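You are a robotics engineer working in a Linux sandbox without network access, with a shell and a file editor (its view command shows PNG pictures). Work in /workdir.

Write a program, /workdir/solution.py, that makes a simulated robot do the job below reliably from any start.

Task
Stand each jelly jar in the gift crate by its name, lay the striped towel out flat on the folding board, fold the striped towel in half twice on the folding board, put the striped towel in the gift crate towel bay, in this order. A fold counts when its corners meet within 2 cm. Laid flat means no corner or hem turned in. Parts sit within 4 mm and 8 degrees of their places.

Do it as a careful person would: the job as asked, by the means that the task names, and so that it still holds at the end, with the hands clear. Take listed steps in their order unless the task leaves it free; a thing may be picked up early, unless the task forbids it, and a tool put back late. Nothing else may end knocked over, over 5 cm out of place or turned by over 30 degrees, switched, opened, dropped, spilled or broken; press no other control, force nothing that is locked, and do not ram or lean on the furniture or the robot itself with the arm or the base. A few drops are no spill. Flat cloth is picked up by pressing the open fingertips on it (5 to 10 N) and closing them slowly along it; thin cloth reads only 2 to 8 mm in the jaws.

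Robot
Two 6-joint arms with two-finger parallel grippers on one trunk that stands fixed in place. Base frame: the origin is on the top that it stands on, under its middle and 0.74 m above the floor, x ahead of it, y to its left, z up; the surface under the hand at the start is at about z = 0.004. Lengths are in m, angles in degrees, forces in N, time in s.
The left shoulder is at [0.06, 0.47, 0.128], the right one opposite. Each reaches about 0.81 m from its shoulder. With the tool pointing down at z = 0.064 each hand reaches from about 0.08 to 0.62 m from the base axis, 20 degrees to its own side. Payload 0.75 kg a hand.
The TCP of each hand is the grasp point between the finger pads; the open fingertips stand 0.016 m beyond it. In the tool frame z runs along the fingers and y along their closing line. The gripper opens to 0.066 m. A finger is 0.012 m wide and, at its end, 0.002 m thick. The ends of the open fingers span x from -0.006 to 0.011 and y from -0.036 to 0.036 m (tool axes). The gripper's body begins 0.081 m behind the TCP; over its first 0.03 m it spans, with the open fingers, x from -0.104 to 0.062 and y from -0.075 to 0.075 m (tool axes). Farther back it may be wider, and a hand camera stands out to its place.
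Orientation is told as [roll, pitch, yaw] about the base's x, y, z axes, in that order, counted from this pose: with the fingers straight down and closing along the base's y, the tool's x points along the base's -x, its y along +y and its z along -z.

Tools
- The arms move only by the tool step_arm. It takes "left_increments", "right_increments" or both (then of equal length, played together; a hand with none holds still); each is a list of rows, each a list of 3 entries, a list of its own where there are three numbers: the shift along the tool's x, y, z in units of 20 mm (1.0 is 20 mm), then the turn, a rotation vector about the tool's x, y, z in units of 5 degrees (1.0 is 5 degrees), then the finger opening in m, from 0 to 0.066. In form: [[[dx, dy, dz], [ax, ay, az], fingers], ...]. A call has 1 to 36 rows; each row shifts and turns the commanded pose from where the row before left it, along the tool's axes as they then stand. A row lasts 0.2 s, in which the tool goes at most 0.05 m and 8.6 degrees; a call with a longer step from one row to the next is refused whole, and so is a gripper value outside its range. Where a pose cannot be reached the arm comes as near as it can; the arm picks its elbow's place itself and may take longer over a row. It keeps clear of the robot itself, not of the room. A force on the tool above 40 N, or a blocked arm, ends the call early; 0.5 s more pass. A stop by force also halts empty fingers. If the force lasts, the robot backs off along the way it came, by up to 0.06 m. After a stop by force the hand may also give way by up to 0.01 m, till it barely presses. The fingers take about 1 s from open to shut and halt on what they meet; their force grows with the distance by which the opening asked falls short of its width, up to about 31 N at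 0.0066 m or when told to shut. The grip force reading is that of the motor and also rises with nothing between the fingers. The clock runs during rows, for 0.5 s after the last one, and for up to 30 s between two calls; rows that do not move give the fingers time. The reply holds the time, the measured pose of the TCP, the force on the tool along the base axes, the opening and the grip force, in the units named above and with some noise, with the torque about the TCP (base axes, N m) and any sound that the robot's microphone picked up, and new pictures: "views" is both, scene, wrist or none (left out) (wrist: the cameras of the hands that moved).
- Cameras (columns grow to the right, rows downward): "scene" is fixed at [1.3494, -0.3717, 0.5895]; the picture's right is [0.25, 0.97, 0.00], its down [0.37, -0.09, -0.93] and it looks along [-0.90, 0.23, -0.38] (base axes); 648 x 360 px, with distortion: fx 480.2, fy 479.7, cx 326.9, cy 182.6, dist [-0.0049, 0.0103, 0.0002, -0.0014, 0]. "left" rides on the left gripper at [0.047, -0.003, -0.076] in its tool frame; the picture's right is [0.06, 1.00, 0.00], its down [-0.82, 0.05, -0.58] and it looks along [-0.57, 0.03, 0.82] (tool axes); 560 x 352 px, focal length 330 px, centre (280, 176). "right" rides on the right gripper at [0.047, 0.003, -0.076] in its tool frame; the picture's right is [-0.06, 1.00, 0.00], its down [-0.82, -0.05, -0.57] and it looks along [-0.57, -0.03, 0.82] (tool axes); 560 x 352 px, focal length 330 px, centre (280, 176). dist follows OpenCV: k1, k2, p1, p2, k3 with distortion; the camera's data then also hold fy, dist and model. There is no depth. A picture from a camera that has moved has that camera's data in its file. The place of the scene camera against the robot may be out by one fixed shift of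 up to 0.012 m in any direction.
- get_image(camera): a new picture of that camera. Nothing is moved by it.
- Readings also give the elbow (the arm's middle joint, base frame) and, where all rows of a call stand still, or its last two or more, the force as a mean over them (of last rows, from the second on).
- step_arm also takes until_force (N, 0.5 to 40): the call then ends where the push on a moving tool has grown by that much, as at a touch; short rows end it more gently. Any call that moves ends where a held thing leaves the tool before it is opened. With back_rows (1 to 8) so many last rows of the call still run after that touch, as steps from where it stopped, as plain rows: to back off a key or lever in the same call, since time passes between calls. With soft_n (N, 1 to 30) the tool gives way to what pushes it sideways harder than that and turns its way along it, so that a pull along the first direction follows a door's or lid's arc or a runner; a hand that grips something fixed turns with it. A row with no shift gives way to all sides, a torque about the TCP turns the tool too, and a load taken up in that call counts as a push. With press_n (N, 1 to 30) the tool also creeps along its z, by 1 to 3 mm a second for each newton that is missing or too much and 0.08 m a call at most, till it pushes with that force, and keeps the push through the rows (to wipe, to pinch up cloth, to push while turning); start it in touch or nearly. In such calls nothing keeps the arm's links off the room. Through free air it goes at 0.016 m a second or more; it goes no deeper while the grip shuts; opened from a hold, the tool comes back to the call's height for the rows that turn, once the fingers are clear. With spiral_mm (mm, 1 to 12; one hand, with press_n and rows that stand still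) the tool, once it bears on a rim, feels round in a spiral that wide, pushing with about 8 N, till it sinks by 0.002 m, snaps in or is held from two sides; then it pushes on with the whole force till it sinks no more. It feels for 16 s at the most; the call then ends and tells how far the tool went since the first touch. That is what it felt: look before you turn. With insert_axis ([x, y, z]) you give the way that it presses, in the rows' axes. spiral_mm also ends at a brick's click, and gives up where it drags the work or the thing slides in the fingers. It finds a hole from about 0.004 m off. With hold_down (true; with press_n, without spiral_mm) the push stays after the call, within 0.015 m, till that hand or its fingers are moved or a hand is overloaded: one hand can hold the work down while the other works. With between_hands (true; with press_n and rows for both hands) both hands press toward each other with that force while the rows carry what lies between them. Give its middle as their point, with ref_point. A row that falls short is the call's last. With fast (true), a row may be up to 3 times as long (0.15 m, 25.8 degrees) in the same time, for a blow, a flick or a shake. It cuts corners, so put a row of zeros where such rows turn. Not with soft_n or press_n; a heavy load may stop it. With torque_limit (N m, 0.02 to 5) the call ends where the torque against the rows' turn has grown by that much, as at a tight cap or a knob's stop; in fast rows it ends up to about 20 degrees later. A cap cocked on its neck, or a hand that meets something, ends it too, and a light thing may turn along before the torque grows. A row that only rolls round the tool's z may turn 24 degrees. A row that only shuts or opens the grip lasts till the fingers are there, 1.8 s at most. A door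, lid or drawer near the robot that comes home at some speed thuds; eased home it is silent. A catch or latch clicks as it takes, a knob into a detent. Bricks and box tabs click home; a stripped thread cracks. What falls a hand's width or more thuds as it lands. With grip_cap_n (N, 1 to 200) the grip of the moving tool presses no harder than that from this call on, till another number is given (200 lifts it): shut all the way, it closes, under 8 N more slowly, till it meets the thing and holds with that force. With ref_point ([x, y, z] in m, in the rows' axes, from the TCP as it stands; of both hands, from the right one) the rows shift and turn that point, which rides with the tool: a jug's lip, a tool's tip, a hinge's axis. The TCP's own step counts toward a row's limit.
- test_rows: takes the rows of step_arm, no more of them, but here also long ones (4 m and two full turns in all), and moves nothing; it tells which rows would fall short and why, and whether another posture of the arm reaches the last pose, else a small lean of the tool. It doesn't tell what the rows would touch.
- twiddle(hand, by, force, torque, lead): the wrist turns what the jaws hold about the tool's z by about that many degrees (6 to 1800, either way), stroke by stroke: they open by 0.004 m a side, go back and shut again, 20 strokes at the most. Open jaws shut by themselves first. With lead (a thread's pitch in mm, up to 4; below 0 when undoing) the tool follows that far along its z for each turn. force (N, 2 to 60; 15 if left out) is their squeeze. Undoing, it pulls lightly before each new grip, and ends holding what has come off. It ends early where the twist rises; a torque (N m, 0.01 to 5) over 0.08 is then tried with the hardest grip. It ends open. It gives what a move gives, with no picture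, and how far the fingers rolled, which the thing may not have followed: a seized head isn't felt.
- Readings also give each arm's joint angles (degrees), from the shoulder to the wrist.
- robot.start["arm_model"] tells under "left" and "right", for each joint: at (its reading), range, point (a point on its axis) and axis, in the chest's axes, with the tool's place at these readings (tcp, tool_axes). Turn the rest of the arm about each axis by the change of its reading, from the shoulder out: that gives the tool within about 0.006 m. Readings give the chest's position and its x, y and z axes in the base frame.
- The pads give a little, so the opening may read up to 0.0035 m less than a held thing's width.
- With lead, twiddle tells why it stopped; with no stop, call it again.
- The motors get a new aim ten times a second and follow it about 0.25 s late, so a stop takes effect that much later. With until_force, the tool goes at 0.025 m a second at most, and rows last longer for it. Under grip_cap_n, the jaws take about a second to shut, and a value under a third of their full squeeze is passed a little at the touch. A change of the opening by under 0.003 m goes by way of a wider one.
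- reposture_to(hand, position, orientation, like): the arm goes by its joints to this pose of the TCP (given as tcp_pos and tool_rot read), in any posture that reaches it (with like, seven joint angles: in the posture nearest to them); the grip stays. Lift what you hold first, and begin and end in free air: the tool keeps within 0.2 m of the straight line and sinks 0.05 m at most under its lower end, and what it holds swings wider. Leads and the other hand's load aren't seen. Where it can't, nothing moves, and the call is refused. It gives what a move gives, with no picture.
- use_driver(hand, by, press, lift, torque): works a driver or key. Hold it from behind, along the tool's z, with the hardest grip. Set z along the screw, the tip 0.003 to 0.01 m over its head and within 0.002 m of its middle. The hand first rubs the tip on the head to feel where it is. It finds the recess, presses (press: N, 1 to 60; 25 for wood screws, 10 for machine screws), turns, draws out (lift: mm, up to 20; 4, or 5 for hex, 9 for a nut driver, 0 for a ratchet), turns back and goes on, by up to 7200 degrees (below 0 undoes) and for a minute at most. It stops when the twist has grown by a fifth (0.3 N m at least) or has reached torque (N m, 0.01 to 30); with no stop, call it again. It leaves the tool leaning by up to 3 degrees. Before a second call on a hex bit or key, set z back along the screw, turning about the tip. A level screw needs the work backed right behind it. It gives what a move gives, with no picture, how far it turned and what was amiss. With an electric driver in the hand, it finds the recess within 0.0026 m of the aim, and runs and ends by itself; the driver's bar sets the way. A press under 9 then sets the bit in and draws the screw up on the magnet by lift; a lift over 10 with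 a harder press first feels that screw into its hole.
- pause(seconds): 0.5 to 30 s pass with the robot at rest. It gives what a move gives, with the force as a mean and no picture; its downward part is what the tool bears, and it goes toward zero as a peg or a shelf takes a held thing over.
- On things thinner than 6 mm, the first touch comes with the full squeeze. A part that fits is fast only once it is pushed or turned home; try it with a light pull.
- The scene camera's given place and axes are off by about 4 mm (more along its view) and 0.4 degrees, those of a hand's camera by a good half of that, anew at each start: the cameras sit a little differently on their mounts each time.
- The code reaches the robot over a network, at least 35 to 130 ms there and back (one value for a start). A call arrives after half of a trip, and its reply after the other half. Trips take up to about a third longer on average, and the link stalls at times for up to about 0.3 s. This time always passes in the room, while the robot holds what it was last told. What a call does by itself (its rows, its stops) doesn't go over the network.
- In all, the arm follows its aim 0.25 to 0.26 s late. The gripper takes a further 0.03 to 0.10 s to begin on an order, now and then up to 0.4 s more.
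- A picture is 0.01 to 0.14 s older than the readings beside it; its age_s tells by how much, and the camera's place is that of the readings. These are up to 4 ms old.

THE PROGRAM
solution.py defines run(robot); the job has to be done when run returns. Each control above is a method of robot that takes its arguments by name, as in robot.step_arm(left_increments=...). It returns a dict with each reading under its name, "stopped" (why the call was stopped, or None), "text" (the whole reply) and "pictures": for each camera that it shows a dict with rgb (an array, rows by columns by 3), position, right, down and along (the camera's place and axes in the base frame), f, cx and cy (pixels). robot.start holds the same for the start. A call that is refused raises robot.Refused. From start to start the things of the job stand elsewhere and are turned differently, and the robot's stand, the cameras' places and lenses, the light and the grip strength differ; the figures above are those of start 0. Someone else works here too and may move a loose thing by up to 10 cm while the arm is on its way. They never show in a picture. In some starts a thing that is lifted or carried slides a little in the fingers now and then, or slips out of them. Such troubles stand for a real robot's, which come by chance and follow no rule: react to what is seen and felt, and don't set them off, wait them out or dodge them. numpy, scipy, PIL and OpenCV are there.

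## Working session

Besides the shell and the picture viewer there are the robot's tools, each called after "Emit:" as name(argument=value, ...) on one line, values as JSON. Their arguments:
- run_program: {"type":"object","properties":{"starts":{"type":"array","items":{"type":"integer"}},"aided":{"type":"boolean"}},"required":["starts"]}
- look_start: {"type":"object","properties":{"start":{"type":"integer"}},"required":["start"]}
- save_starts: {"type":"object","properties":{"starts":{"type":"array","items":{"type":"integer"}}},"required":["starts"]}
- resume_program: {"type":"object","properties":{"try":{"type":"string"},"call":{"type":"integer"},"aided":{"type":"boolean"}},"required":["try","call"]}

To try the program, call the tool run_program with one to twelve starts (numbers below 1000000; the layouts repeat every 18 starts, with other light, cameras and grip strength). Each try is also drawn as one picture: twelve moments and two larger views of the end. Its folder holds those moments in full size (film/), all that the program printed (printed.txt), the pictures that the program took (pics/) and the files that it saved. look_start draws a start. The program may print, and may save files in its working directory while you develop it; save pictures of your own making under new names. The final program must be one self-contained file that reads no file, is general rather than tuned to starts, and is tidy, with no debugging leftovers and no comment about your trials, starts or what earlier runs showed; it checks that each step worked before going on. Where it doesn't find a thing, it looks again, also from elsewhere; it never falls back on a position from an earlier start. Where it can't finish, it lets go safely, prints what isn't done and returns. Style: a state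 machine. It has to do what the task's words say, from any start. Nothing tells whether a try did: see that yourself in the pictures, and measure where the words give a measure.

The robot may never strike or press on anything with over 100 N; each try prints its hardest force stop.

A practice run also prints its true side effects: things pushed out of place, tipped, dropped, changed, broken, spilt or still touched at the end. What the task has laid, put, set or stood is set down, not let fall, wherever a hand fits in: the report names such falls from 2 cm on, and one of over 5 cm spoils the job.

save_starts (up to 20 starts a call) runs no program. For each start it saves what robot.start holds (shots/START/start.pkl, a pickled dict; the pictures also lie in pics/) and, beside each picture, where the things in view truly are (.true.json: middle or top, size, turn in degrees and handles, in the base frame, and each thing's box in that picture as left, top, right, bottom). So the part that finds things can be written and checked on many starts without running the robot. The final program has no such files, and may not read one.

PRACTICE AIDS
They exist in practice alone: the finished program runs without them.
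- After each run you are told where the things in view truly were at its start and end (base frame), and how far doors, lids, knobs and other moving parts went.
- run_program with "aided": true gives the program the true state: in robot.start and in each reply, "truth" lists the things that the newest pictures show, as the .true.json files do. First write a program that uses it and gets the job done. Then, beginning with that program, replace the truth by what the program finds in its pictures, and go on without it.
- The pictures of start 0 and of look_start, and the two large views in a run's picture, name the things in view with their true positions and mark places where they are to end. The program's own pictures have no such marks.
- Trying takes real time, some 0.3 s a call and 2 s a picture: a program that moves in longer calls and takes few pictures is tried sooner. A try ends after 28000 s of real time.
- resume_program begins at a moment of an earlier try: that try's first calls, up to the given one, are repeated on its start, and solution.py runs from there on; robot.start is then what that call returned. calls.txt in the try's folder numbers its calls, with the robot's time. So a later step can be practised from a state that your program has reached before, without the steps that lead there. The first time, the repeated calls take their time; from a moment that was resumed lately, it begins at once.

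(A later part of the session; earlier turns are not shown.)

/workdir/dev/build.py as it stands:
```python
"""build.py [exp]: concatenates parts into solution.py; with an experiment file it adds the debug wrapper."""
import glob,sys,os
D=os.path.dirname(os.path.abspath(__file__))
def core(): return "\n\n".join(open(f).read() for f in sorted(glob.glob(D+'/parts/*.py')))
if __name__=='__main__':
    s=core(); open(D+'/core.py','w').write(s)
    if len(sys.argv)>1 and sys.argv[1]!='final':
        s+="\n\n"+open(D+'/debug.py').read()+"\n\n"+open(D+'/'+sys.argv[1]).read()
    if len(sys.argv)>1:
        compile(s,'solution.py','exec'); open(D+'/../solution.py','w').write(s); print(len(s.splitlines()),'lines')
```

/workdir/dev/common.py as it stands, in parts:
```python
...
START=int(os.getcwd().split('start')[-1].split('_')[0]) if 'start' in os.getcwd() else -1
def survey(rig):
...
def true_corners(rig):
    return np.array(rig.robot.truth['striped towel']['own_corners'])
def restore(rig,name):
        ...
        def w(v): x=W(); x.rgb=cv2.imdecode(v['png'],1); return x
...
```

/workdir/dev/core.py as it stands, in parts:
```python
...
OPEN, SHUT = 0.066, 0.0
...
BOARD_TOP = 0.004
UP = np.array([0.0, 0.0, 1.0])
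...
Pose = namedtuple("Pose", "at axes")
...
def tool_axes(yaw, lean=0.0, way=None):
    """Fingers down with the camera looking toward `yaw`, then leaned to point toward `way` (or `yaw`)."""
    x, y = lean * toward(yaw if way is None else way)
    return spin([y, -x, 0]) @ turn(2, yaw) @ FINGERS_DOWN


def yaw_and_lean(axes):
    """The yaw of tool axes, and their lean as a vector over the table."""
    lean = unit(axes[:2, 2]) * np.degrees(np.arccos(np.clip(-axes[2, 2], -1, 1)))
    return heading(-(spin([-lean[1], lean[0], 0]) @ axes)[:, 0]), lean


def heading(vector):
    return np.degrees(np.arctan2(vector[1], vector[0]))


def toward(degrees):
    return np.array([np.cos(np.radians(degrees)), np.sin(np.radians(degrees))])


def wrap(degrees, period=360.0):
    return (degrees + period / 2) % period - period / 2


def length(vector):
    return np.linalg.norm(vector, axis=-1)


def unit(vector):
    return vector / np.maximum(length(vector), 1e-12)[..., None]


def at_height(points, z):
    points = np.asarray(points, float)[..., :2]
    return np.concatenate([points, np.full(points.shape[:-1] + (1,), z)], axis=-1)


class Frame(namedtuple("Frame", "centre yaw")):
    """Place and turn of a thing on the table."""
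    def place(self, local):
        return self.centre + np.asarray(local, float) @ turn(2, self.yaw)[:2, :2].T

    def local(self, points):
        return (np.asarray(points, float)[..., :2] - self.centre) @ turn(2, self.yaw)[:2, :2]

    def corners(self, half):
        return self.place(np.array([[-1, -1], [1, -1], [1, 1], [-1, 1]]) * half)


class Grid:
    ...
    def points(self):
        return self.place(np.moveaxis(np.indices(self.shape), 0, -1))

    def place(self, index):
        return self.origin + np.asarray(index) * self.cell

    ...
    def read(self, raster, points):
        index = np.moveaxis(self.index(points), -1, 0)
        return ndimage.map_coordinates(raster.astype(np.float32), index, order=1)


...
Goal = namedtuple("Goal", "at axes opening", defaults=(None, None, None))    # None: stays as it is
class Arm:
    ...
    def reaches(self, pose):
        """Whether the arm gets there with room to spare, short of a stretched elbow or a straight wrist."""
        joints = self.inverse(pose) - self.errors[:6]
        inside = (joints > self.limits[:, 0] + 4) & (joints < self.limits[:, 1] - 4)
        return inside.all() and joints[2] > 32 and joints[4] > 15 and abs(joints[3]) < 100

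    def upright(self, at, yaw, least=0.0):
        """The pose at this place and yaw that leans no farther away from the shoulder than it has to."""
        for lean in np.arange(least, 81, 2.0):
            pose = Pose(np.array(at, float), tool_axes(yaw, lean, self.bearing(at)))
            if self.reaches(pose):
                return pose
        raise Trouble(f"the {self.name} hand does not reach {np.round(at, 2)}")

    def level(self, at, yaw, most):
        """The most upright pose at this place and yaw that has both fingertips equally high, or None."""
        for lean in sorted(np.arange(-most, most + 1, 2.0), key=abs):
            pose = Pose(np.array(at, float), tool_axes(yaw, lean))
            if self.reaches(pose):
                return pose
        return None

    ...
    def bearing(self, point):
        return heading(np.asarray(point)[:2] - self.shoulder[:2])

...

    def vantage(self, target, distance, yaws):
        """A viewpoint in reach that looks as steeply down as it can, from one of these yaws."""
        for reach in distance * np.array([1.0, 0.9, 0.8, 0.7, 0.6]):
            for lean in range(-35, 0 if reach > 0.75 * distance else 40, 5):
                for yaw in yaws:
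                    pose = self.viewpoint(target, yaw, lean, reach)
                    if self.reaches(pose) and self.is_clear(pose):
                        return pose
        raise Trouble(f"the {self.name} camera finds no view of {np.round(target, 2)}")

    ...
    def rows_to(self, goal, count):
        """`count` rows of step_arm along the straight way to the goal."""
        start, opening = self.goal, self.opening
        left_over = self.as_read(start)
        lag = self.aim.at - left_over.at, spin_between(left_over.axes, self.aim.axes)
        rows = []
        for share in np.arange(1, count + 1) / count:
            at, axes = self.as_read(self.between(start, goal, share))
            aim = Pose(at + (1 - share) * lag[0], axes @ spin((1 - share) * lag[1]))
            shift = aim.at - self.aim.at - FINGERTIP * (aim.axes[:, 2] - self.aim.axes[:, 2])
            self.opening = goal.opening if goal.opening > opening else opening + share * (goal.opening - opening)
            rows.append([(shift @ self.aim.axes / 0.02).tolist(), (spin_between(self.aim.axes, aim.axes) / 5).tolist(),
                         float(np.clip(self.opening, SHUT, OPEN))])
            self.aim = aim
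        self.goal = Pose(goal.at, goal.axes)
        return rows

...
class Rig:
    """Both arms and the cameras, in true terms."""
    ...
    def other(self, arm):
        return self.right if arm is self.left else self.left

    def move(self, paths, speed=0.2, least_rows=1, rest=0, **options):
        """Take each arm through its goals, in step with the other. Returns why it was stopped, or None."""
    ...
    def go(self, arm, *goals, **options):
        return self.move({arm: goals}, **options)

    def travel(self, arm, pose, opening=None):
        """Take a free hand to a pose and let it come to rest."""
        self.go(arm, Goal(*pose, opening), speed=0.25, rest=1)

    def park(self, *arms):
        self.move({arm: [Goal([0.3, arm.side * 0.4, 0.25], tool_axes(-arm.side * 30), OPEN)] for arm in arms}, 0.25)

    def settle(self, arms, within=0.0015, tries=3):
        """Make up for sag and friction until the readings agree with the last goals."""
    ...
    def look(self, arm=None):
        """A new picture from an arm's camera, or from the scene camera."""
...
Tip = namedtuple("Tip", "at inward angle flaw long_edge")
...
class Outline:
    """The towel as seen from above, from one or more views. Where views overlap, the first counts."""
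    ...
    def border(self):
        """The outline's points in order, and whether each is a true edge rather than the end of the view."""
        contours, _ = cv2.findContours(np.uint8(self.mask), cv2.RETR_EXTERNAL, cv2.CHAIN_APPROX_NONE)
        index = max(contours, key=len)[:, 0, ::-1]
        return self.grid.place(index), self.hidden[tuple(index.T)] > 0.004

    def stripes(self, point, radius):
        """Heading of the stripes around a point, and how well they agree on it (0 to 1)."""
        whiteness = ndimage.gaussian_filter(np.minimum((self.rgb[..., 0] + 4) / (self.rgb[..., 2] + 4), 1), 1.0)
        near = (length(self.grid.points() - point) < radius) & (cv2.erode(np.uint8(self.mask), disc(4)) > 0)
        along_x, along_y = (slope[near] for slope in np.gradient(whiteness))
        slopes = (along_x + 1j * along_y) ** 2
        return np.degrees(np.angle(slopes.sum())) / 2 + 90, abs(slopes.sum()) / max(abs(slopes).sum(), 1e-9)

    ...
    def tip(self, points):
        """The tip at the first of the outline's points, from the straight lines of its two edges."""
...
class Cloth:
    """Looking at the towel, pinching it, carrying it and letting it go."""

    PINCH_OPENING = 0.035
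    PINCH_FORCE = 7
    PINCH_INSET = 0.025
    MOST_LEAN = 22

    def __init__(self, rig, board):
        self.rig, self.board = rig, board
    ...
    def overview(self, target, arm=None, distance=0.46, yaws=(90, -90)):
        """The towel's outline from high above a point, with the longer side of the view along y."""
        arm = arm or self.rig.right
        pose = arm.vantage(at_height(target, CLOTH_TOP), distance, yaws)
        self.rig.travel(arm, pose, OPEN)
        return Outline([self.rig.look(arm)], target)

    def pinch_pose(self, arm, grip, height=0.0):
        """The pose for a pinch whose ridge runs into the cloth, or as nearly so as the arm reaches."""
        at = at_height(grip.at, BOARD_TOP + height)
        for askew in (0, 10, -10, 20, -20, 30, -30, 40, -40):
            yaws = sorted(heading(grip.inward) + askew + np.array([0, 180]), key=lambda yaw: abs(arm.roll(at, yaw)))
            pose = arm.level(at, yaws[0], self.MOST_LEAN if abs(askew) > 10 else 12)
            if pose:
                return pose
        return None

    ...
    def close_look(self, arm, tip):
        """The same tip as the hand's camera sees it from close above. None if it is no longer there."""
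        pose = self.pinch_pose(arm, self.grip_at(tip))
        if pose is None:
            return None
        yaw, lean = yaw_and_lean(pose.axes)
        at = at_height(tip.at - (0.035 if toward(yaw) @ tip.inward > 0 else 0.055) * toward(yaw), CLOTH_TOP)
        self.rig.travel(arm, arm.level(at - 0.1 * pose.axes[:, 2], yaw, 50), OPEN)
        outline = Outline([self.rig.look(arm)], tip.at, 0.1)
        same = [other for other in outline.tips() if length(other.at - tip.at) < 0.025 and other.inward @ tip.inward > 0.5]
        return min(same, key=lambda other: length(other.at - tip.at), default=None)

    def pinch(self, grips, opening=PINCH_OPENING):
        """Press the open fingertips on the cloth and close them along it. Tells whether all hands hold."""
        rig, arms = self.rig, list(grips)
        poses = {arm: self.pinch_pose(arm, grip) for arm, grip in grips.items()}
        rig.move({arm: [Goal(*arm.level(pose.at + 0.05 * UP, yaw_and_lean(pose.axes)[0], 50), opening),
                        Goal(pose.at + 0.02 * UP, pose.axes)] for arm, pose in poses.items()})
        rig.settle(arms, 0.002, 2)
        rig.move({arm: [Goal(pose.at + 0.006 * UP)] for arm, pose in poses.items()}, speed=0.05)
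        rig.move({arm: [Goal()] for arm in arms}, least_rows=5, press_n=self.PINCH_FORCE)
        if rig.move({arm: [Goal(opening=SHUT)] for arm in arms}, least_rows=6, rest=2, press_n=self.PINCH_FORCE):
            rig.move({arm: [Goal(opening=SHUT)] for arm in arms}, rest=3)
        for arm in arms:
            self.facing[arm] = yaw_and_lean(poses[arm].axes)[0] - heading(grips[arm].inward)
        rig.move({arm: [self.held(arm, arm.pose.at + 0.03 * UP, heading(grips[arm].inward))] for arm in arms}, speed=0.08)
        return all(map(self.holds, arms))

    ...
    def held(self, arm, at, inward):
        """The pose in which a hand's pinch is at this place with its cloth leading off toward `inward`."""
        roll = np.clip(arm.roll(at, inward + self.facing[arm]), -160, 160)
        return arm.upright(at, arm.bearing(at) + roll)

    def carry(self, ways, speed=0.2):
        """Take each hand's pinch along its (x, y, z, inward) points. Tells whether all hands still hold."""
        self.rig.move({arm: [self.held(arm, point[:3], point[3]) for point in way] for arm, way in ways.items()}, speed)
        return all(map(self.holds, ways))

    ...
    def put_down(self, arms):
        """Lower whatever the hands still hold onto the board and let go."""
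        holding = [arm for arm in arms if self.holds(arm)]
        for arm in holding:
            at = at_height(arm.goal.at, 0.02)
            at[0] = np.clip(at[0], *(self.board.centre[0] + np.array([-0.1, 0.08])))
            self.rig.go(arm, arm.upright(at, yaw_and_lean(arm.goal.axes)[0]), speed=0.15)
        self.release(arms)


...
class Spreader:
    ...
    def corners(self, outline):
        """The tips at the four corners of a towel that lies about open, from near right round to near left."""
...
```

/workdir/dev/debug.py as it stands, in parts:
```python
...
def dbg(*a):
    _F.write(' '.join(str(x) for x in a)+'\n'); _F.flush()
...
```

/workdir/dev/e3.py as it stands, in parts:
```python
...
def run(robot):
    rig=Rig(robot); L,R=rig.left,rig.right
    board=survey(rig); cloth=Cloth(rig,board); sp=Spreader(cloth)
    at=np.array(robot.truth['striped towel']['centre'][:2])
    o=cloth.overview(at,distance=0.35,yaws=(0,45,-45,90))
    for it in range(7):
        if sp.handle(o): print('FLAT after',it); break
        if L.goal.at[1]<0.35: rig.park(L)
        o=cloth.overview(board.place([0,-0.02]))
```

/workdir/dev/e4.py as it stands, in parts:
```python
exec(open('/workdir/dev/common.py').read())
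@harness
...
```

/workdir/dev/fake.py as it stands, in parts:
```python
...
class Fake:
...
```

View /workdir/tmp/m.png

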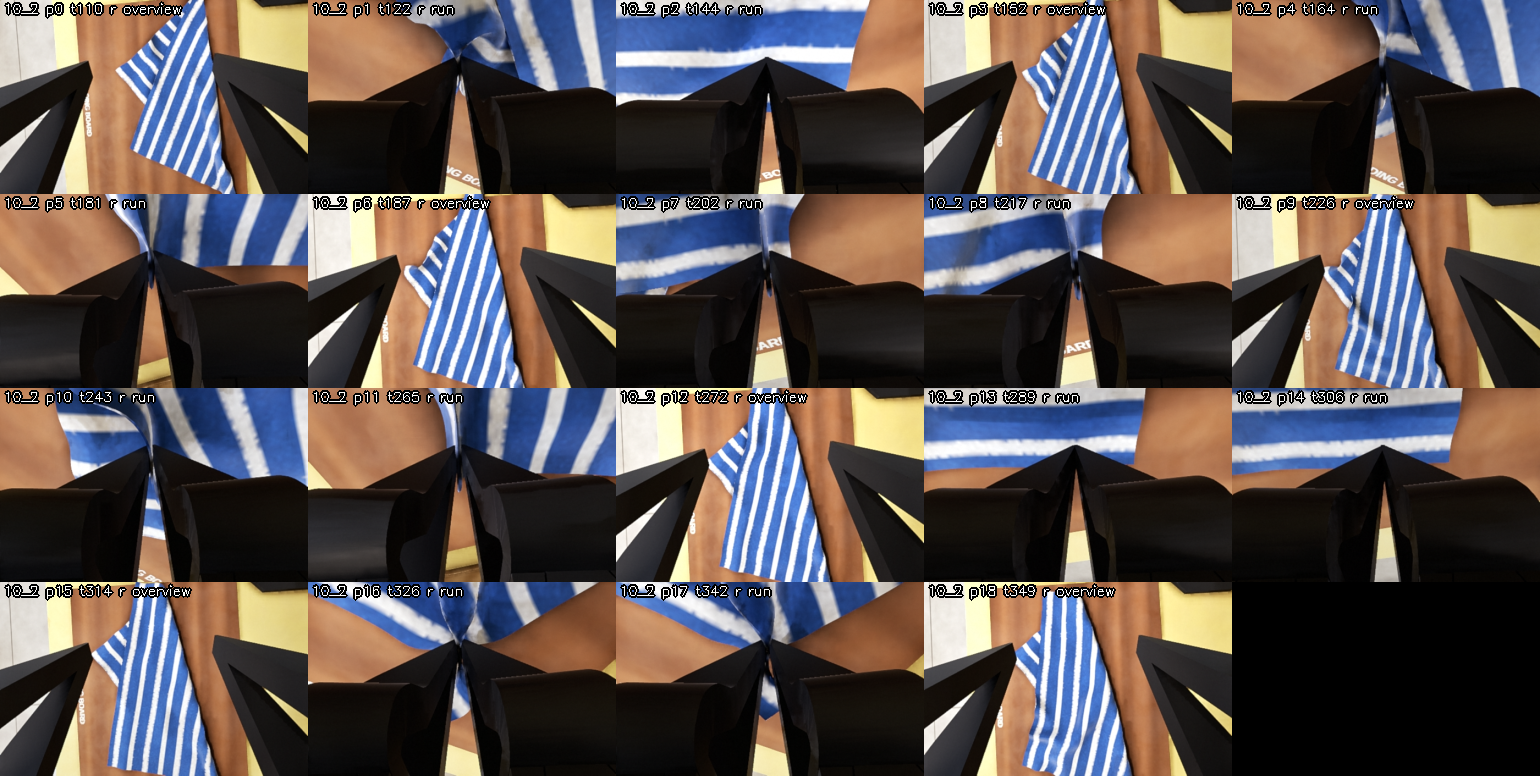

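```bash
cd /workdir/dev; cat > parts/50_cloth.py <<'E'
# ---------------------------------------------------------------- handling cloth

TOWEL = np.array([0.25, 0.34])          # across and along the stripes
CLOTH_TOP = BOARD_TOP + 0.002

# A pinch: its place, the way its ridge runs into the cloth, and the shift of the hand while it closes.
Grip = namedtuple("Grip", "at inward shift opening", defaults=(np.zeros(2), 0.052))


def tip_grip(tip):
    """A pinch across a tip of any shape."""
    return Grip(tip.at + (0.038 if tip.flaw < 35 else 0.028) * tip.inward, tip.inward)


def corner_grip(tip, along):
    """A pinch that gathers the start of the corner's edge `along`, and leaves the rest of it where it lies."""
    across = unit(tip.inward - (tip.inward @ along) * along)
    return Grip(tip.at + 0.034 * along + 0.013 * across, across, 0.024 * along)


class Cloth:
    """Looking at the towel, pinching it, carrying it and letting it go."""

    PINCH_FORCE = 7
    MOST_LEAN = 22
    GATHERED = 0.06         # of an edge, by a corner grip

    def __init__(self, rig, board):
        self.rig, self.board = rig, board
        self.facing = {}        # hand -> its yaw less the heading from its pinch into the cloth

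    def overview(self, target, arm=None, distance=0.46, yaws=(90, -90)):
        """The towel's outline from high above a point, with the longer side of the view along y."""
        arm = arm or self.rig.right
        pose = arm.vantage(at_height(target, CLOTH_TOP), distance, arm.by_least_turn(yaws))
        self.rig.travel(arm, pose, OPEN)
        return Outline([self.rig.look(arm)], target)

    def pinch_pose(self, arm, grip):
        """The pose for a pinch whose ridge runs into the cloth, or as nearly so as the arm reaches."""
        at = at_height(grip.at, BOARD_TOP)
        for askew in (0, 10, -10, 20, -20, 30, -30):
            yaw = min(heading(grip.inward) + askew + np.array([0, 180]), key=lambda yaw: abs(arm.roll(at, yaw)))
            pose = arm.level(at, yaw, self.MOST_LEAN if abs(askew) > 10 else 14)
            if pose:
                return pose
        return None

    def close_look(self, arm, tip, grip):
        """The same tip as the hand's camera sees it from close above. None if it is no longer there."""
        pose = self.pinch_pose(arm, grip)
        if pose is None:
            return None
        yaw, _ = yaw_and_lean(pose.axes)
        at = at_height((tip.at + grip.at) / 2 - 0.035 * toward(yaw), CLOTH_TOP) - 0.11 * pose.axes[:, 2]
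        self.rig.travel(arm, arm.level(at, yaw, 40) or arm.upright(at, yaw), OPEN)
        outline = Outline([self.rig.look(arm)], tip.at, 0.1)
        same = [other for other in outline.tips() if length(other.at - tip.at) < 0.025 and other.inward @ tip.inward > 0.5]
        if same:
            return min(same, key=lambda other: length(other.at - tip.at))
        still_there = outline.area and length(outline.border()[0] - tip.at).min() < 0.015
        return tip if still_there else None

    def pinch(self, grips):
        """Press the open fingertips on the cloth and close them along it. Tells whether all hands hold."""
        rig, arms = self.rig, list(grips)
        poses = {arm: self.pinch_pose(arm, grip) for arm, grip in grips.items()}
        if not all(poses.values()):
            return False
        yaws = {arm: yaw_and_lean(pose.axes)[0] for arm, pose in poses.items()}
        rig.move({arm: [Goal(*arm.upright(pose.at + 0.06 * UP, yaws[arm]), grips[arm].opening),
                        Goal(pose.at + 0.02 * UP, pose.axes)] for arm, pose in poses.items()})
        rig.settle(arms, 0.002, 2)
        rig.move({arm: [Goal(pose.at + 0.006 * UP)] for arm, pose in poses.items()}, speed=0.05)
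        rig.move({arm: [Goal()] for arm in arms}, least_rows=5, press_n=self.PINCH_FORCE)
        closing = {arm: [Goal(arm.goal.at + at_height(grips[arm].shift, 0), None, SHUT)] for arm in arms}
        if rig.move(closing, least_rows=8, rest=2, press_n=self.PINCH_FORCE):
            rig.move({arm: [Goal(opening=SHUT)] for arm in arms}, rest=3)
        for arm in arms:
            self.facing[arm] = yaws[arm] - heading(grips[arm].inward)
        rig.move({arm: [self.held(arm, arm.pose.at + 0.025 * UP, heading(grips[arm].inward))] for arm in arms}, speed=0.08)
        return all(map(self.holds, arms))

    @staticmethod
    def holds(arm):
        return arm.opening == SHUT and arm.width > 0.0006

    def held(self, arm, at, inward):
        """The pose in which a hand's pinch is at this place with its cloth leading off toward `inward`."""
        roll = np.clip(arm.roll(at, inward + self.facing[arm]), -160, 160)
        return arm.upright(at, arm.bearing(at) + roll)

    def carry(self, ways, speed=0.2):
        """Take each hand's pinch along its (x, y, z, inward) points. Tells whether all hands still hold."""
        self.rig.move({arm: [self.held(arm, point[:3], point[3]) for point in way] for arm, way in ways.items()}, speed)
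        return all(map(self.holds, ways))

    def release(self, arms, outward=None, press=None):
        """Open and lift off. With `outward`, the outer fingers draw the gathered cloth out as they open."""
        shifts = {arm: at_height(outward[arm] if outward else np.zeros(2), 0) for arm in arms}
        options = {"press_n": press} if press else {}
        if press:
            self.rig.move({arm: [Goal()] for arm in arms}, least_rows=4, **options)
        self.rig.move({arm: [Goal(arm.goal.at + shifts[arm], None, 0.05)] for arm in arms}, least_rows=1, rest=3, gradual=True, **options)
        self.rig.move({arm: [arm.upright(arm.goal.at + 0.06 * UP, yaw_and_lean(arm.goal.axes)[0])] for arm in arms},
                      speed=0.12)

    def put_down(self, arms):
        """Lower whatever the hands still hold onto the board and let go."""
        for arm in arms:
            if self.holds(arm):
                at = at_height(arm.goal.at, 0.02)
                at[0] = np.clip(at[0], *(self.board.centre[0] + np.array([-0.1, 0.08])))
                self.rig.go(arm, arm.upright(at, yaw_and_lean(arm.goal.axes)[0]), speed=0.15)
        self.release(arms)

    def take(self, wanted):
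        """Look closely at each hand's (tip, way to grip it) and pinch it. Returns the tips, or None."""
        tips = {arm: self.close_look(arm, tip, grip(tip)) for arm, (tip, grip) in wanted.items()}
        if not all(tips.values()):
            return None
        if self.pinch({arm: wanted[arm][1](tip) for arm, tip in tips.items()}):
            return tips
        self.put_down(list(tips))
        return None
E
python3 - <<'E'
p='/workdir/dev/parts/50_cloth.py'; s=open(p).read()
s=s.replace("least_rows=1, rest=3, gradual=True, **options)","least_rows=6 if outward else 2, rest=2, **options)")
open(p,'w').write(s)
p='/workdir/dev/parts/20_arm.py'; s=open(p).read()
s=s.replace("self.opening = goal.opening if goal.opening > opening else opening + share * (goal.opening - opening)","self.opening = opening + share * (goal.opening - opening)")
s=s.replace('''    def vantage(self''','''    def by_least_turn(self, yaws):
        now = self.roll(self.goal.at, yaw_and_lean(self.goal.axes)[0])
        return sorted(yaws, key=lambda yaw: abs(self.roll(self.goal.at, yaw) - now))

    def vantage(self''')
open(p,'w').write(s)
E
cat > parts/60_spread.py <<'E'
# ---------------------------------------------------------------- spreading the towel

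def long_edge_grip(way):
    """How to grip a corner by the edge that leads about this way."""
    def grip(tip):
        return corner_grip(tip, tip.long_edge if tip.flaw < 35 and tip.long_edge @ way > 0.7 else way)
    return grip


class Rectangle:
    """The rectangle, square to the stripes, round a towel that lies open or folded."""

    def __init__(self, outline):
        yaw = wrap(outline.stripes(outline.points.mean(axis=0), 0.3)[0] - 90, 180)
        low, high = np.percentile(Frame(np.zeros(2), yaw).local(outline.points), [0.2, 99.8], axis=0)
        self.frame, self.size = Frame(Frame(np.zeros(2), yaw).place((low + high) / 2), yaw), high - low
        self.corners = self.frame.corners(self.size / 2)        # from near right round to near left
        tips = outline.tips()
        self.tips = [min(tips, key=lambda tip: length(tip.at - corner)) for corner in self.corners]
        self.gaps = np.array([length(tip.at - corner) for tip, corner in zip(self.tips, self.corners)])
        self.across, self.along = toward(yaw), toward(yaw + 90)


class Spreader:
    """Gets the towel from a heap to flat, one handling at a time.

    Hung from a corner and dragged, the towel trails the opposite corner. Held by those two and laid
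    down it makes a triangle, which shows a third one. Held by a long edge it hangs, and lies, flat.
    """

    DIAGONAL = length(TOWEL)
    LEFT_END = 0.165        # on the board, where the left hand still reaches

    def __init__(self, cloth):
        self.cloth, self.rig, self.board = cloth, cloth.rig, cloth.board
        self.tried = []         # places of the tips that gave no hold
        self.left_end = None    # where the last drag let go

    def way(self, points):
        """Points told on the board as (x, y, z, inward), in the base frame."""
        return [(*self.board.place(point[:2]), point[2], point[3] + self.board.yaw) for point in points]

    def drag(self, tip):
        """Hang the towel from this tip, and drag it out to the left."""
        cloth, right = self.cloth, self.rig.right
        if not cloth.take({right: (tip, tip_grip)}):
            self.tried.append(tip.at)
            return False
        inward, end = heading(tip.inward) - self.board.yaw, self.LEFT_END
        x, y = self.board.local(right.goal.at)
        start = max(end - 0.56, -0.53 - self.board.centre[1])
        way = [(x, y, 0.12, inward), (0.0, start + 0.03, 0.33, inward), (0.0, start, 0.44, -90)]
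        way += [(-0.04 * share, start + share * (end - start), 0.44 - 0.428 * share, -90) for share in (0.25, 0.5, 0.75, 1)]
        held = cloth.carry({right: self.way(way)})
        self.left_end, self.tried = right.goal.at[:2], []
        cloth.release([right])
        return held

    def open_diagonal(self, left_tip, right_tip):
        """Lay the towel as a triangle, trade the right corner for the long edge's other end, and lay it flat."""
        cloth, (left, right) = self.cloth, self.rig.arms
        if not cloth.take({left: (left_tip, tip_grip), right: (right_tip, tip_grip)}):
            self.tried += [left_tip.at, right_tip.at]
            return False
        end, span = self.LEFT_END, self.DIAGONAL - 0.085
        near = 0.2 - self.board.centre[0]
        path = [(near + x, z) for x, z in ((0.13, 0.12), (0.23, 0.24), (0.22, 0.21), (0.13, 0.13), (0.04, 0.05), (0, 0.015))]
        self.left_end, self.tried = None, []
        if not cloth.carry({left: self.way([(x, end, z, -90) for x, z in path]),
                            right: self.way([(x, end - span, z, 90) for x, z in path])}):
            cloth.put_down([left, right])
            return False
        cloth.release([right])
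        expected = self.board.place([near + 0.18, end - 0.24])
        for _ in range(2):
            tips = cloth.overview(self.board.place([near + 0.11, end - 0.24]), distance=0.4).tips()
            tips = [tip for tip in tips if length(tip.at - expected) < 0.1]
            apex = min(tips, key=lambda tip: tip.flaw + 500 * length(tip.at - expected), default=None)
            if apex and cloth.take({right: (apex, long_edge_grip(unit(left.goal.at[:2] - apex.at)))}):
                cloth.facing[left] -= 90       # from now on it counts as facing across the long edge
                cloth.facing[left] += 90 - 45
                return self.lay(1, slack=0.005)
        cloth.put_down([left])
        return False

    def lay(self, sense, slack=0.0):
        """Hang the towel from the long edge that the hands hold, and lay it toward +x (1) or -x (-1)."""
        cloth, (left, right) = self.cloth, self.rig.arms
        half, shift, edge = TOWEL[1] / 2 - cloth.GATHERED - slack, 0.012, TOWEL[0] / 2 - 0.013 - 0.01 * sense
        back = min(0.18, self.board.centre[0] - 0.15) if sense > 0 else 0.17
        here = np.mean([self.board.local(arm.goal.at)[0] for arm in (left, right)]) * sense
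        path = [(here, 0.12), ((here - back) / 2, 0.27), (-back, 0.28)]
        path += [(-back + share * (edge + back), 0.265 - 0.255 * share ** 1.2) for share in (0.15, 0.4, 0.7, 0.93, 1)]
        ways = {arm: self.way([(sense * x, shift + arm.side * half, z, 90 + 90 * sense) for x, z in path])
                for arm in (left, right)}
        if not cloth.carry({arm: way[:3] for arm, way in ways.items()}):
            cloth.put_down([left, right])
            return False
        self.rig.settle([left, right], 0.003, 1)
        self.rig.look()
        held = cloth.carry({arm: way[3:] for arm, way in ways.items()})
        self.rig.look()
        cloth.release([left, right], {arm: 0.024 * toward(self.board.yaw + 90 * arm.side) for arm in (left, right)}, PRESS)
        return held

    def doubt(self, tip):
        return tip.flaw + 60 * sum(length(tip.at - at) < 0.03 for at in self.tried)

    def handle(self, outline):
        """Do the most useful thing to the towel as it lies. Tells whether it was flat already."""
        cloth, (left, right) = self.cloth, self.rig.arms
        tips = outline.tips()
        if outline.area > 0.66 * TOWEL.prod():
            box = Rectangle(outline)
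            dbg('OPEN', box.frame, box.size, outline.area, np.round(box.gaps, 3), [round(t.flaw) for t in box.tips])
            if box.gaps.max() < 0.014 and (abs(box.size - TOWEL) < 0.025).all():
                return True
            grips = {left: long_edge_grip(-box.along), right: long_edge_grip(box.along)}
            edges = {-1: {left: box.tips[3], right: box.tips[0]}, 1: {left: box.tips[2], right: box.tips[1]}}
            usable = [sense for sense, edge in edges.items() if abs(box.frame.yaw - self.board.yaw) < 50
                      and all(cloth.pinch_pose(arm, grips[arm](tip)) for arm, tip in edge.items())]
            if usable:
                sense = min(usable, key=lambda sense: sum(map(self.doubt, edges[sense].values())))
                if cloth.take({arm: (tip, grips[arm]) for arm, tip in edges[sense].items()}):
                    self.lay(sense)
                else:
                    self.tried += [tip.at for tip in edges[sense].values()]
                return False
        pairs = [(a, b) for a in tips for b in tips if a.at[1] > b.at[1] and cloth.pinch_pose(left, tip_grip(a))]
        ends = max(pairs, key=lambda pair: length(pair[0].at - pair[1].at), default=None)
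        dbg('SPAN', ends and length(ends[0].at - ends[1].at), outline.area, [(t.at, round(t.flaw)) for t in tips])
        if ends and length(ends[0].at - ends[1].at) > self.DIAGONAL - 0.04 and len(self.tried) < 4:
            self.open_diagonal(*ends)
            return False
        tips = [tip for tip in tips if cloth.pinch_pose(right, tip_grip(tip))]
        middle = outline.points.mean(axis=0) if self.left_end is None else self.left_end
        self.drag(min(tips, key=lambda tip: self.doubt(tip) - 500 * length(tip.at - middle)))
        return False
E
python3 - <<'E'
p='/workdir/dev/parts/60_spread.py'; s=open(p).read()
s=s.replace('''                cloth.facing[left] -= 90       # from now on it counts as facing across the long edge
                cloth.facing[left] += 90 - 45
''','''                cloth.facing[left] += 55        # its ridge is to lead to the towel's middle, not straight across
''')
open(p,'w').write(s)
E
cat > e5.py <<'E'
exec(open('/workdir/dev/common.py').read())
PRESS=3 if START%2 else None
def pairs(rig):
    C=true_corners(rig); return 'pairs 0-1 %.3f 2-3 %.3f | 0-3 %.3f 1-2 %.3f'%tuple(length(C[a]-C[b]) for a,b in((0,1),(2,3),(0,3),(1,2)))
def fold1(cloth,box,short,zend,peak=0.095):
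    rig=cloth.rig; L,R=rig.arms
    tips=cloth.take({L:(box.tips[3],long_edge_grip(-box.along)),R:(box.tips[0],long_edge_grip(box.along))})
    if not tips: return False
    ways={}
    for a,k in((L,2),(R,1)):
        s=a.goal.at[:2]; e=box.tips[k].at-short*box.across-a.side*cloth.GATHERED*box.along
        ways[a]=[(*(s+u*(e-s)),z,box.frame.yaw) for u,z in((0.1,0.05),(0.3,peak*0.9),(0.5,peak),(0.7,peak*0.8),(0.9,zend+0.015),(1,zend))]
    cloth.carry({a:w[:3] for a,w in ways.items()},0.12); rig.look(); rig.look(R)
    cloth.carry({a:w[3:] for a,w in ways.items()},0.12); rig.look(); rig.look(R)
    cloth.release([L,R],{a:a.side*0.024*box.along for a in(L,R)}); rig.look(R); rig.park(L)
    return True
def fold2(cloth,box,short,zend,lean,peak=0.13):
    rig=cloth.rig; L,R=rig.arms
    way=-box.along if lean else box.along
    s=box.frame.centre-way*(box.size[1]/2-0.014); e=box.frame.centre+way*(box.size[1]/2-short)
    if not cloth.pinch({R:Grip(s,way,np.zeros(2),0.062)}): cloth.put_down([R]); return False
    rig.look(R); h=heading(way)
    P=[cloth.held(R,[*(s+u*(e-s)),z],h) for u,z in((0.1,0.05),(0.3,peak*0.9),(0.5,peak),(0.7,peak*0.8),(0.9,zend+0.02),(1,zend))]
    if lean: P=[Pose(p.at,tool_axes(yaw_and_lean(p.axes)[0],lean*u,h+180)) for p,u in zip(P,(.2,.6,1,1,1,1))]
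    rig.go(R,*P[:3],speed=0.12); rig.look()
    rig.go(R,*P[3:],speed=0.12); rig.look(); rig.look(R)
    cloth.release([R]); return True
@harness
def run(robot):
    rig=Rig(robot); L,R=rig.left,rig.right
    board=survey(rig); cloth=Cloth(rig,board); sp=Spreader(cloth)
    at=np.array(robot.truth['striped towel']['centre'][:2])
    for it in range(8):
        at=np.array(robot.truth['striped towel']['centre'][:2])
        if it: rig.look(); at=np.array(robot.truth['striped towel']['centre'][:2])
        o=cloth.overview(at,distance=0.35,yaws=(0,45,-45,90)) if board.local(at)[1]<-0.17 else cloth.overview(board.place([0,0]))
        if sp.handle(o): print('FLAT after',it); break
        if L.goal.at[1]<0.35: rig.park(L)
    else: return
    box=Rectangle(o); dbg('FLAT',pairs(rig),true_corners(rig),box.corners)
    if not fold1(cloth,box,(0.013,0.03)[START//2%2],(0.015,0.03)[START//4%2]): return
    o=cloth.overview(board.place([0.03,0])); print('fold1',pairs(rig)); box=Rectangle(o); dbg('FOLD1',pairs(rig),box.size)
    if not fold2(cloth,box,0.02,0.025,50*(START%3==0)): return
    o=cloth.overview(board.place([0.03,0])); print('fold2',pairs(rig)); dbg('FOLD2',pairs(rig))
E
cat > t4.py <<'E'
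import core; from core import *; from fake import Fake
core.dbg=print; core.PRESS=3
src=open('e5.py').read().split('@harness')[0].split('\n',2)[2]; exec(src)
for c in[(0.31,-0.195),(0.26,-0.195),(0.31,-0.045)]:
    print('==',c)
    f=Fake(core); rig=Rig(f); L,R=rig.arms; board=Frame(np.array(c),0.); cloth=Cloth(rig,board); sp=Spreader(cloth)
    for a in rig.arms: a.fingers=np.zeros((352,560),bool)
    rig.park(L,R)
    T=lambda p,h,l=45:Tip(board.place(p),toward(h),90,10,toward(h+l))
    cl=cloth.close_look
    cloth.close_look=lambda arm,tip,g:(cl(arm,tip,g),tip)[1]
    cloth.overview(board.place([0,-.02])); sp.drag(T([0.02,-0.2],80)); cloth.overview(board.place([0,-.02])); f.verbose=False
    for h in range(0,360,45): sp.drag(T([0.05,-0.32],h))
    ov=cloth.overview
    cloth.overview=lambda *a,**k:(ov(*a,**k),type('o',(),{'tips':lambda s:[T([0.07,-0.08],170,-45)]})())[1]
    f.verbose=c==(0.31,-0.195)
    sp.open_diagonal(T([-0.04,0.195],-90),T([0,-0.2],90)); f.verbose=False
    y=toward(90); tips=[T([-.135,-.158],45),T([.115,-.158],135,-45),T([.115,.182],-135),T([-.135,.182],-45,-45)]
    print('near',bool(cloth.take({L:(tips[3],long_edge_grip(-y)),R:(tips[0],long_edge_grip(y))}))); sp.lay(-1)
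    print('far',bool(cloth.take({L:(tips[2],long_edge_grip(-y)),R:(tips[1],long_edge_grip(y))}))); sp.lay(1); print(f.t)
    box=type('b',(),dict(tips=tips,along=y,across=toward(0),frame=Frame(board.place([0.05,0.012]),0),size=TOWEL))
    print(fold1(cloth,box,0.013,0.015),fold2(cloth,box,0.02,0.025,0),fold2(cloth,box,0.02,0.025,50))
E
python3 build.py e5.py && python3 t4.py
```

```text
984 lines
== (0.31, -0.195)
left 11 [0.27  0.016 0.116] -90.0 0 [ 65.  30.  65.  -0.  85. -25.]
right 25 [ 0.31  -0.411  0.116] 90.0 0 [ 13. -16. 126.   0.  70. -77.]
left 4 [ 0.27  -0.038  0.024] -90.0 0 [ 68.  45.  56.  -0.  79. -22.]
right 4 [ 0.31  -0.357  0.024] 90.0 0 [ 24.  -3. 133.   0.  50. -66.]
left 2 [ 0.27  -0.038  0.01 ] -90.0 0 [ 68.  46.  57.  -0.  77. -22.]
right 2 [ 0.31  -0.357  0.01 ] 90.0 0 [ 24.  -1. 134.   0.  47. -66.]
left 5 [ 0.27  -0.038  0.01 ] -90.0 0 [ 68.  46.  57.  -0.  77. -22.]
right 5 [ 0.31  -0.357  0.01 ] 90.0 0 [ 24.  -1. 134.   0.  47. -66.]
left 10 [ 0.27  -0.038  0.01 ] -90.0 0 [ 68.  46.  57.  -0.  77. -22.]
right 10 [ 0.31  -0.357  0.01 ] 90.0 0 [ 24.  -1. 134.   0.  47. -66.]
left 2 [ 0.27  -0.038  0.035] -90.0 0 [ 68.  45.  55.   0.  81. -22.]
right 2 [ 0.31  -0.357  0.035] 90.0 0 [ 24.  -5. 132.   0.  53. -66.]
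left 19 [ 0.2   -0.03   0.015] -90.0 0 [ 74.  39.  70.  -0.  72. -16.]
right 19 [ 0.2   -0.367  0.015] 90.0 0 [ 36. -21. 152.  -0.  48. -54.]
right 4 [ 0.2   -0.367  0.015] 90.0 0 [ 36. -21. 152.  -0.  48. -54.]
right 3 [ 0.2   -0.367  0.075] 90.0 0 [ 36. -30. 145.  -0.  65. -54.]
right 25 [ 0.31  -0.256  0.304] -90.0 35 [ 20. -17.  98.  33.  86. 112.]
right 18 [ 0.336 -0.285  0.116] 35.0 0 [ 34.  -2. 111.   0.  71.  -1.]
right 4 [ 0.35  -0.255  0.024] 35.0 0 [ 37.  11. 114.   0.  55.   2.]
right 2 [ 0.35  -0.255  0.01 ] 35.0 0 [ 37.  12. 115.   0.  53.   2.]
right 5 [ 0.35  -0.255  0.01 ] 35.0 0 [ 37.  12. 115.   0.  53.   2.]
right 10 [ 0.336 -0.235  0.01 ] 35.0 0 [ 40.  13. 115.   0.  53.   5.]
right 2 [ 0.336 -0.235  0.035] 35.0 0 [ 40.  10. 113.   0.  57.   5.]
left 12 [ 0.15  -0.078  0.28 ] -125.0 22 [ 81.  29.  37.  -0.  92. -44.]
right 12 [ 0.15  -0.288  0.28 ] 0.0 0 [ 64. -28. 104.  -0. 104.  64.]
left 12 [ 0.412 -0.078  0.01 ] -125.0 18 [ 57.  58.  37.  -0.  68. -68.]
right 12 [ 0.412 -0.288  0.01 ] 0.0 0 [ 27.  18. 107.   0.  56.  27.]
left 4 [ 0.412 -0.078  0.01 ] -125.0 18 [ 57.  58.  37.  -0.  68. -68.]
right 4 [ 0.412 -0.288  0.01 ] 0.0 0 [ 27.  18. 107.   0.  56.  27.]
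left 8 [ 0.412 -0.054  0.01 ] -125.0 18 [ 56.  51.  50.   0.  61. -69.]
right 8 [ 0.412 -0.312  0.01 ] 0.0 0 [ 24.  16. 109.  -0.  55.  24.]
left 3 [ 0.412 -0.054  0.07 ] -125.0 16 [ 56.  51.  37.  -0.  76. -69.]
right 3 [ 0.412 -0.312  0.07 ] 0.0 0 [ 24.  10. 104.   0.  65.  24.]
near True
!! left row 2 [ 0.412 -0.056  0.01 ] [59. 66. 19. -8. 85. 39.]
!! left row 3 [ 0.412 -0.059  0.01 ] [59. 70. 11. -8. 89. 38.]
!! left row 4 [ 0.412 -0.062  0.01 ] [59. 70. 11. -8. 89. 39.]
!! left row 5 [ 0.412 -0.065  0.01 ] [59. 70. 11. -8. 89. 39.]
!! left row 6 [ 0.412 -0.068  0.01 ] [59. 70. 11. -8. 89. 39.]
!! left row 7 [ 0.412 -0.071  0.01 ] [60. 70. 11. -8. 89. 39.]
!! left row 8 [ 0.412 -0.071  0.01 ] [60. 70. 11. -8. 89. 39.]
!! left row 9 [ 0.412 -0.071  0.01 ] [60. 70. 11. -8. 89. 39.]
far True
306.40000000000026
True True True
== (0.26, -0.195)
near True
!! left row 3 [ 0.362 -0.059  0.01 ] [62. 70. 11. -5. 96. 61.]
!! left row 4 [ 0.362 -0.062  0.01 ] [62. 70. 11. -5. 96. 62.]
!! left row 5 [ 0.362 -0.065  0.01 ] [62. 70. 11. -5. 96. 62.]
!! left row 6 [ 0.362 -0.068  0.01 ] [63. 70. 11. -5. 96. 62.]
!! left row 7 [ 0.362 -0.071  0.01 ] [63. 70. 11. -5. 96. 62.]
!! left row 8 [ 0.362 -0.071  0.01 ] [63. 70. 11. -5. 96. 62.]
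!! left row 9 [ 0.362 -0.071  0.01 ] [63. 70. 11. -5. 96. 62.]
!! left row 0 [ 0.362 -0.071  0.023] [62. 66. 17. -3. 91. 62.]
far True
306.40000000000026
True True True
== (0.31, -0.045)
near True
far True
306.40000000000026
!! right row 0 [0.36  0.108 0.042] [62. 66. 13.  3. 85. -8.]
!! right row 1 [0.36  0.092 0.05 ] [60. 66. 11.  5. 94. -9.]
True True True
```

```bash
cd /workdir/dev; python3 - <<'E'
p='/workdir/dev/parts/50_cloth.py'; s=open(p).read()
s=s.replace('''            pose = arm.level(at, yaw, self.MOST_LEAN if abs(askew) > 10 else 14)
            if pose:
                return pose
''','''            poses = [arm.level(at + at_height(shift, 0), yaw, self.MOST_LEAN if abs(askew) > 10 else 14)
                     for shift in (np.zeros(2), grip.shift)]
            if all(poses):
                return Pose(at, min(poses, key=lambda pose: -pose.axes[2, 2]).axes)
''')
open(p,'w').write(s)
p='/workdir/dev/parts/60_spread.py'; s=open(p).read()
s=s.replace('''        half, shift, edge = TOWEL[1] / 2 - cloth.GATHERED - slack, 0.012, TOWEL[0] / 2 - 0.013 - 0.01 * sense
        back = min(0.18, self.board.centre[0] - 0.15) if sense > 0 else 0.17
''','''        half, shift = TOWEL[1] / 2 - cloth.GATHERED - slack, 0.012
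        back, edge = (self.board.centre[0] - 0.175, 0.46 - self.board.centre[0]) if sense > 0 else (0.17, 0.122)
''')
open(p,'w').write(s)
E
python3 build.py e5.py && python3 t4.py | grep -v "^left\|^right"
```

```text
985 lines
== (0.31, -0.195)
near True
far True
306.2000000000002
True True True
== (0.26, -0.195)
near True
far True
306.40000000000026
True True True
== (0.31, -0.045)
near True
far True
306.2000000000003
!! right row 0 [0.36  0.108 0.042] [62. 66. 13.  3. 85. -8.]
!! right row 1 [0.36  0.092 0.05 ] [60. 66. 11.  5. 94. -9.]
True True True
```

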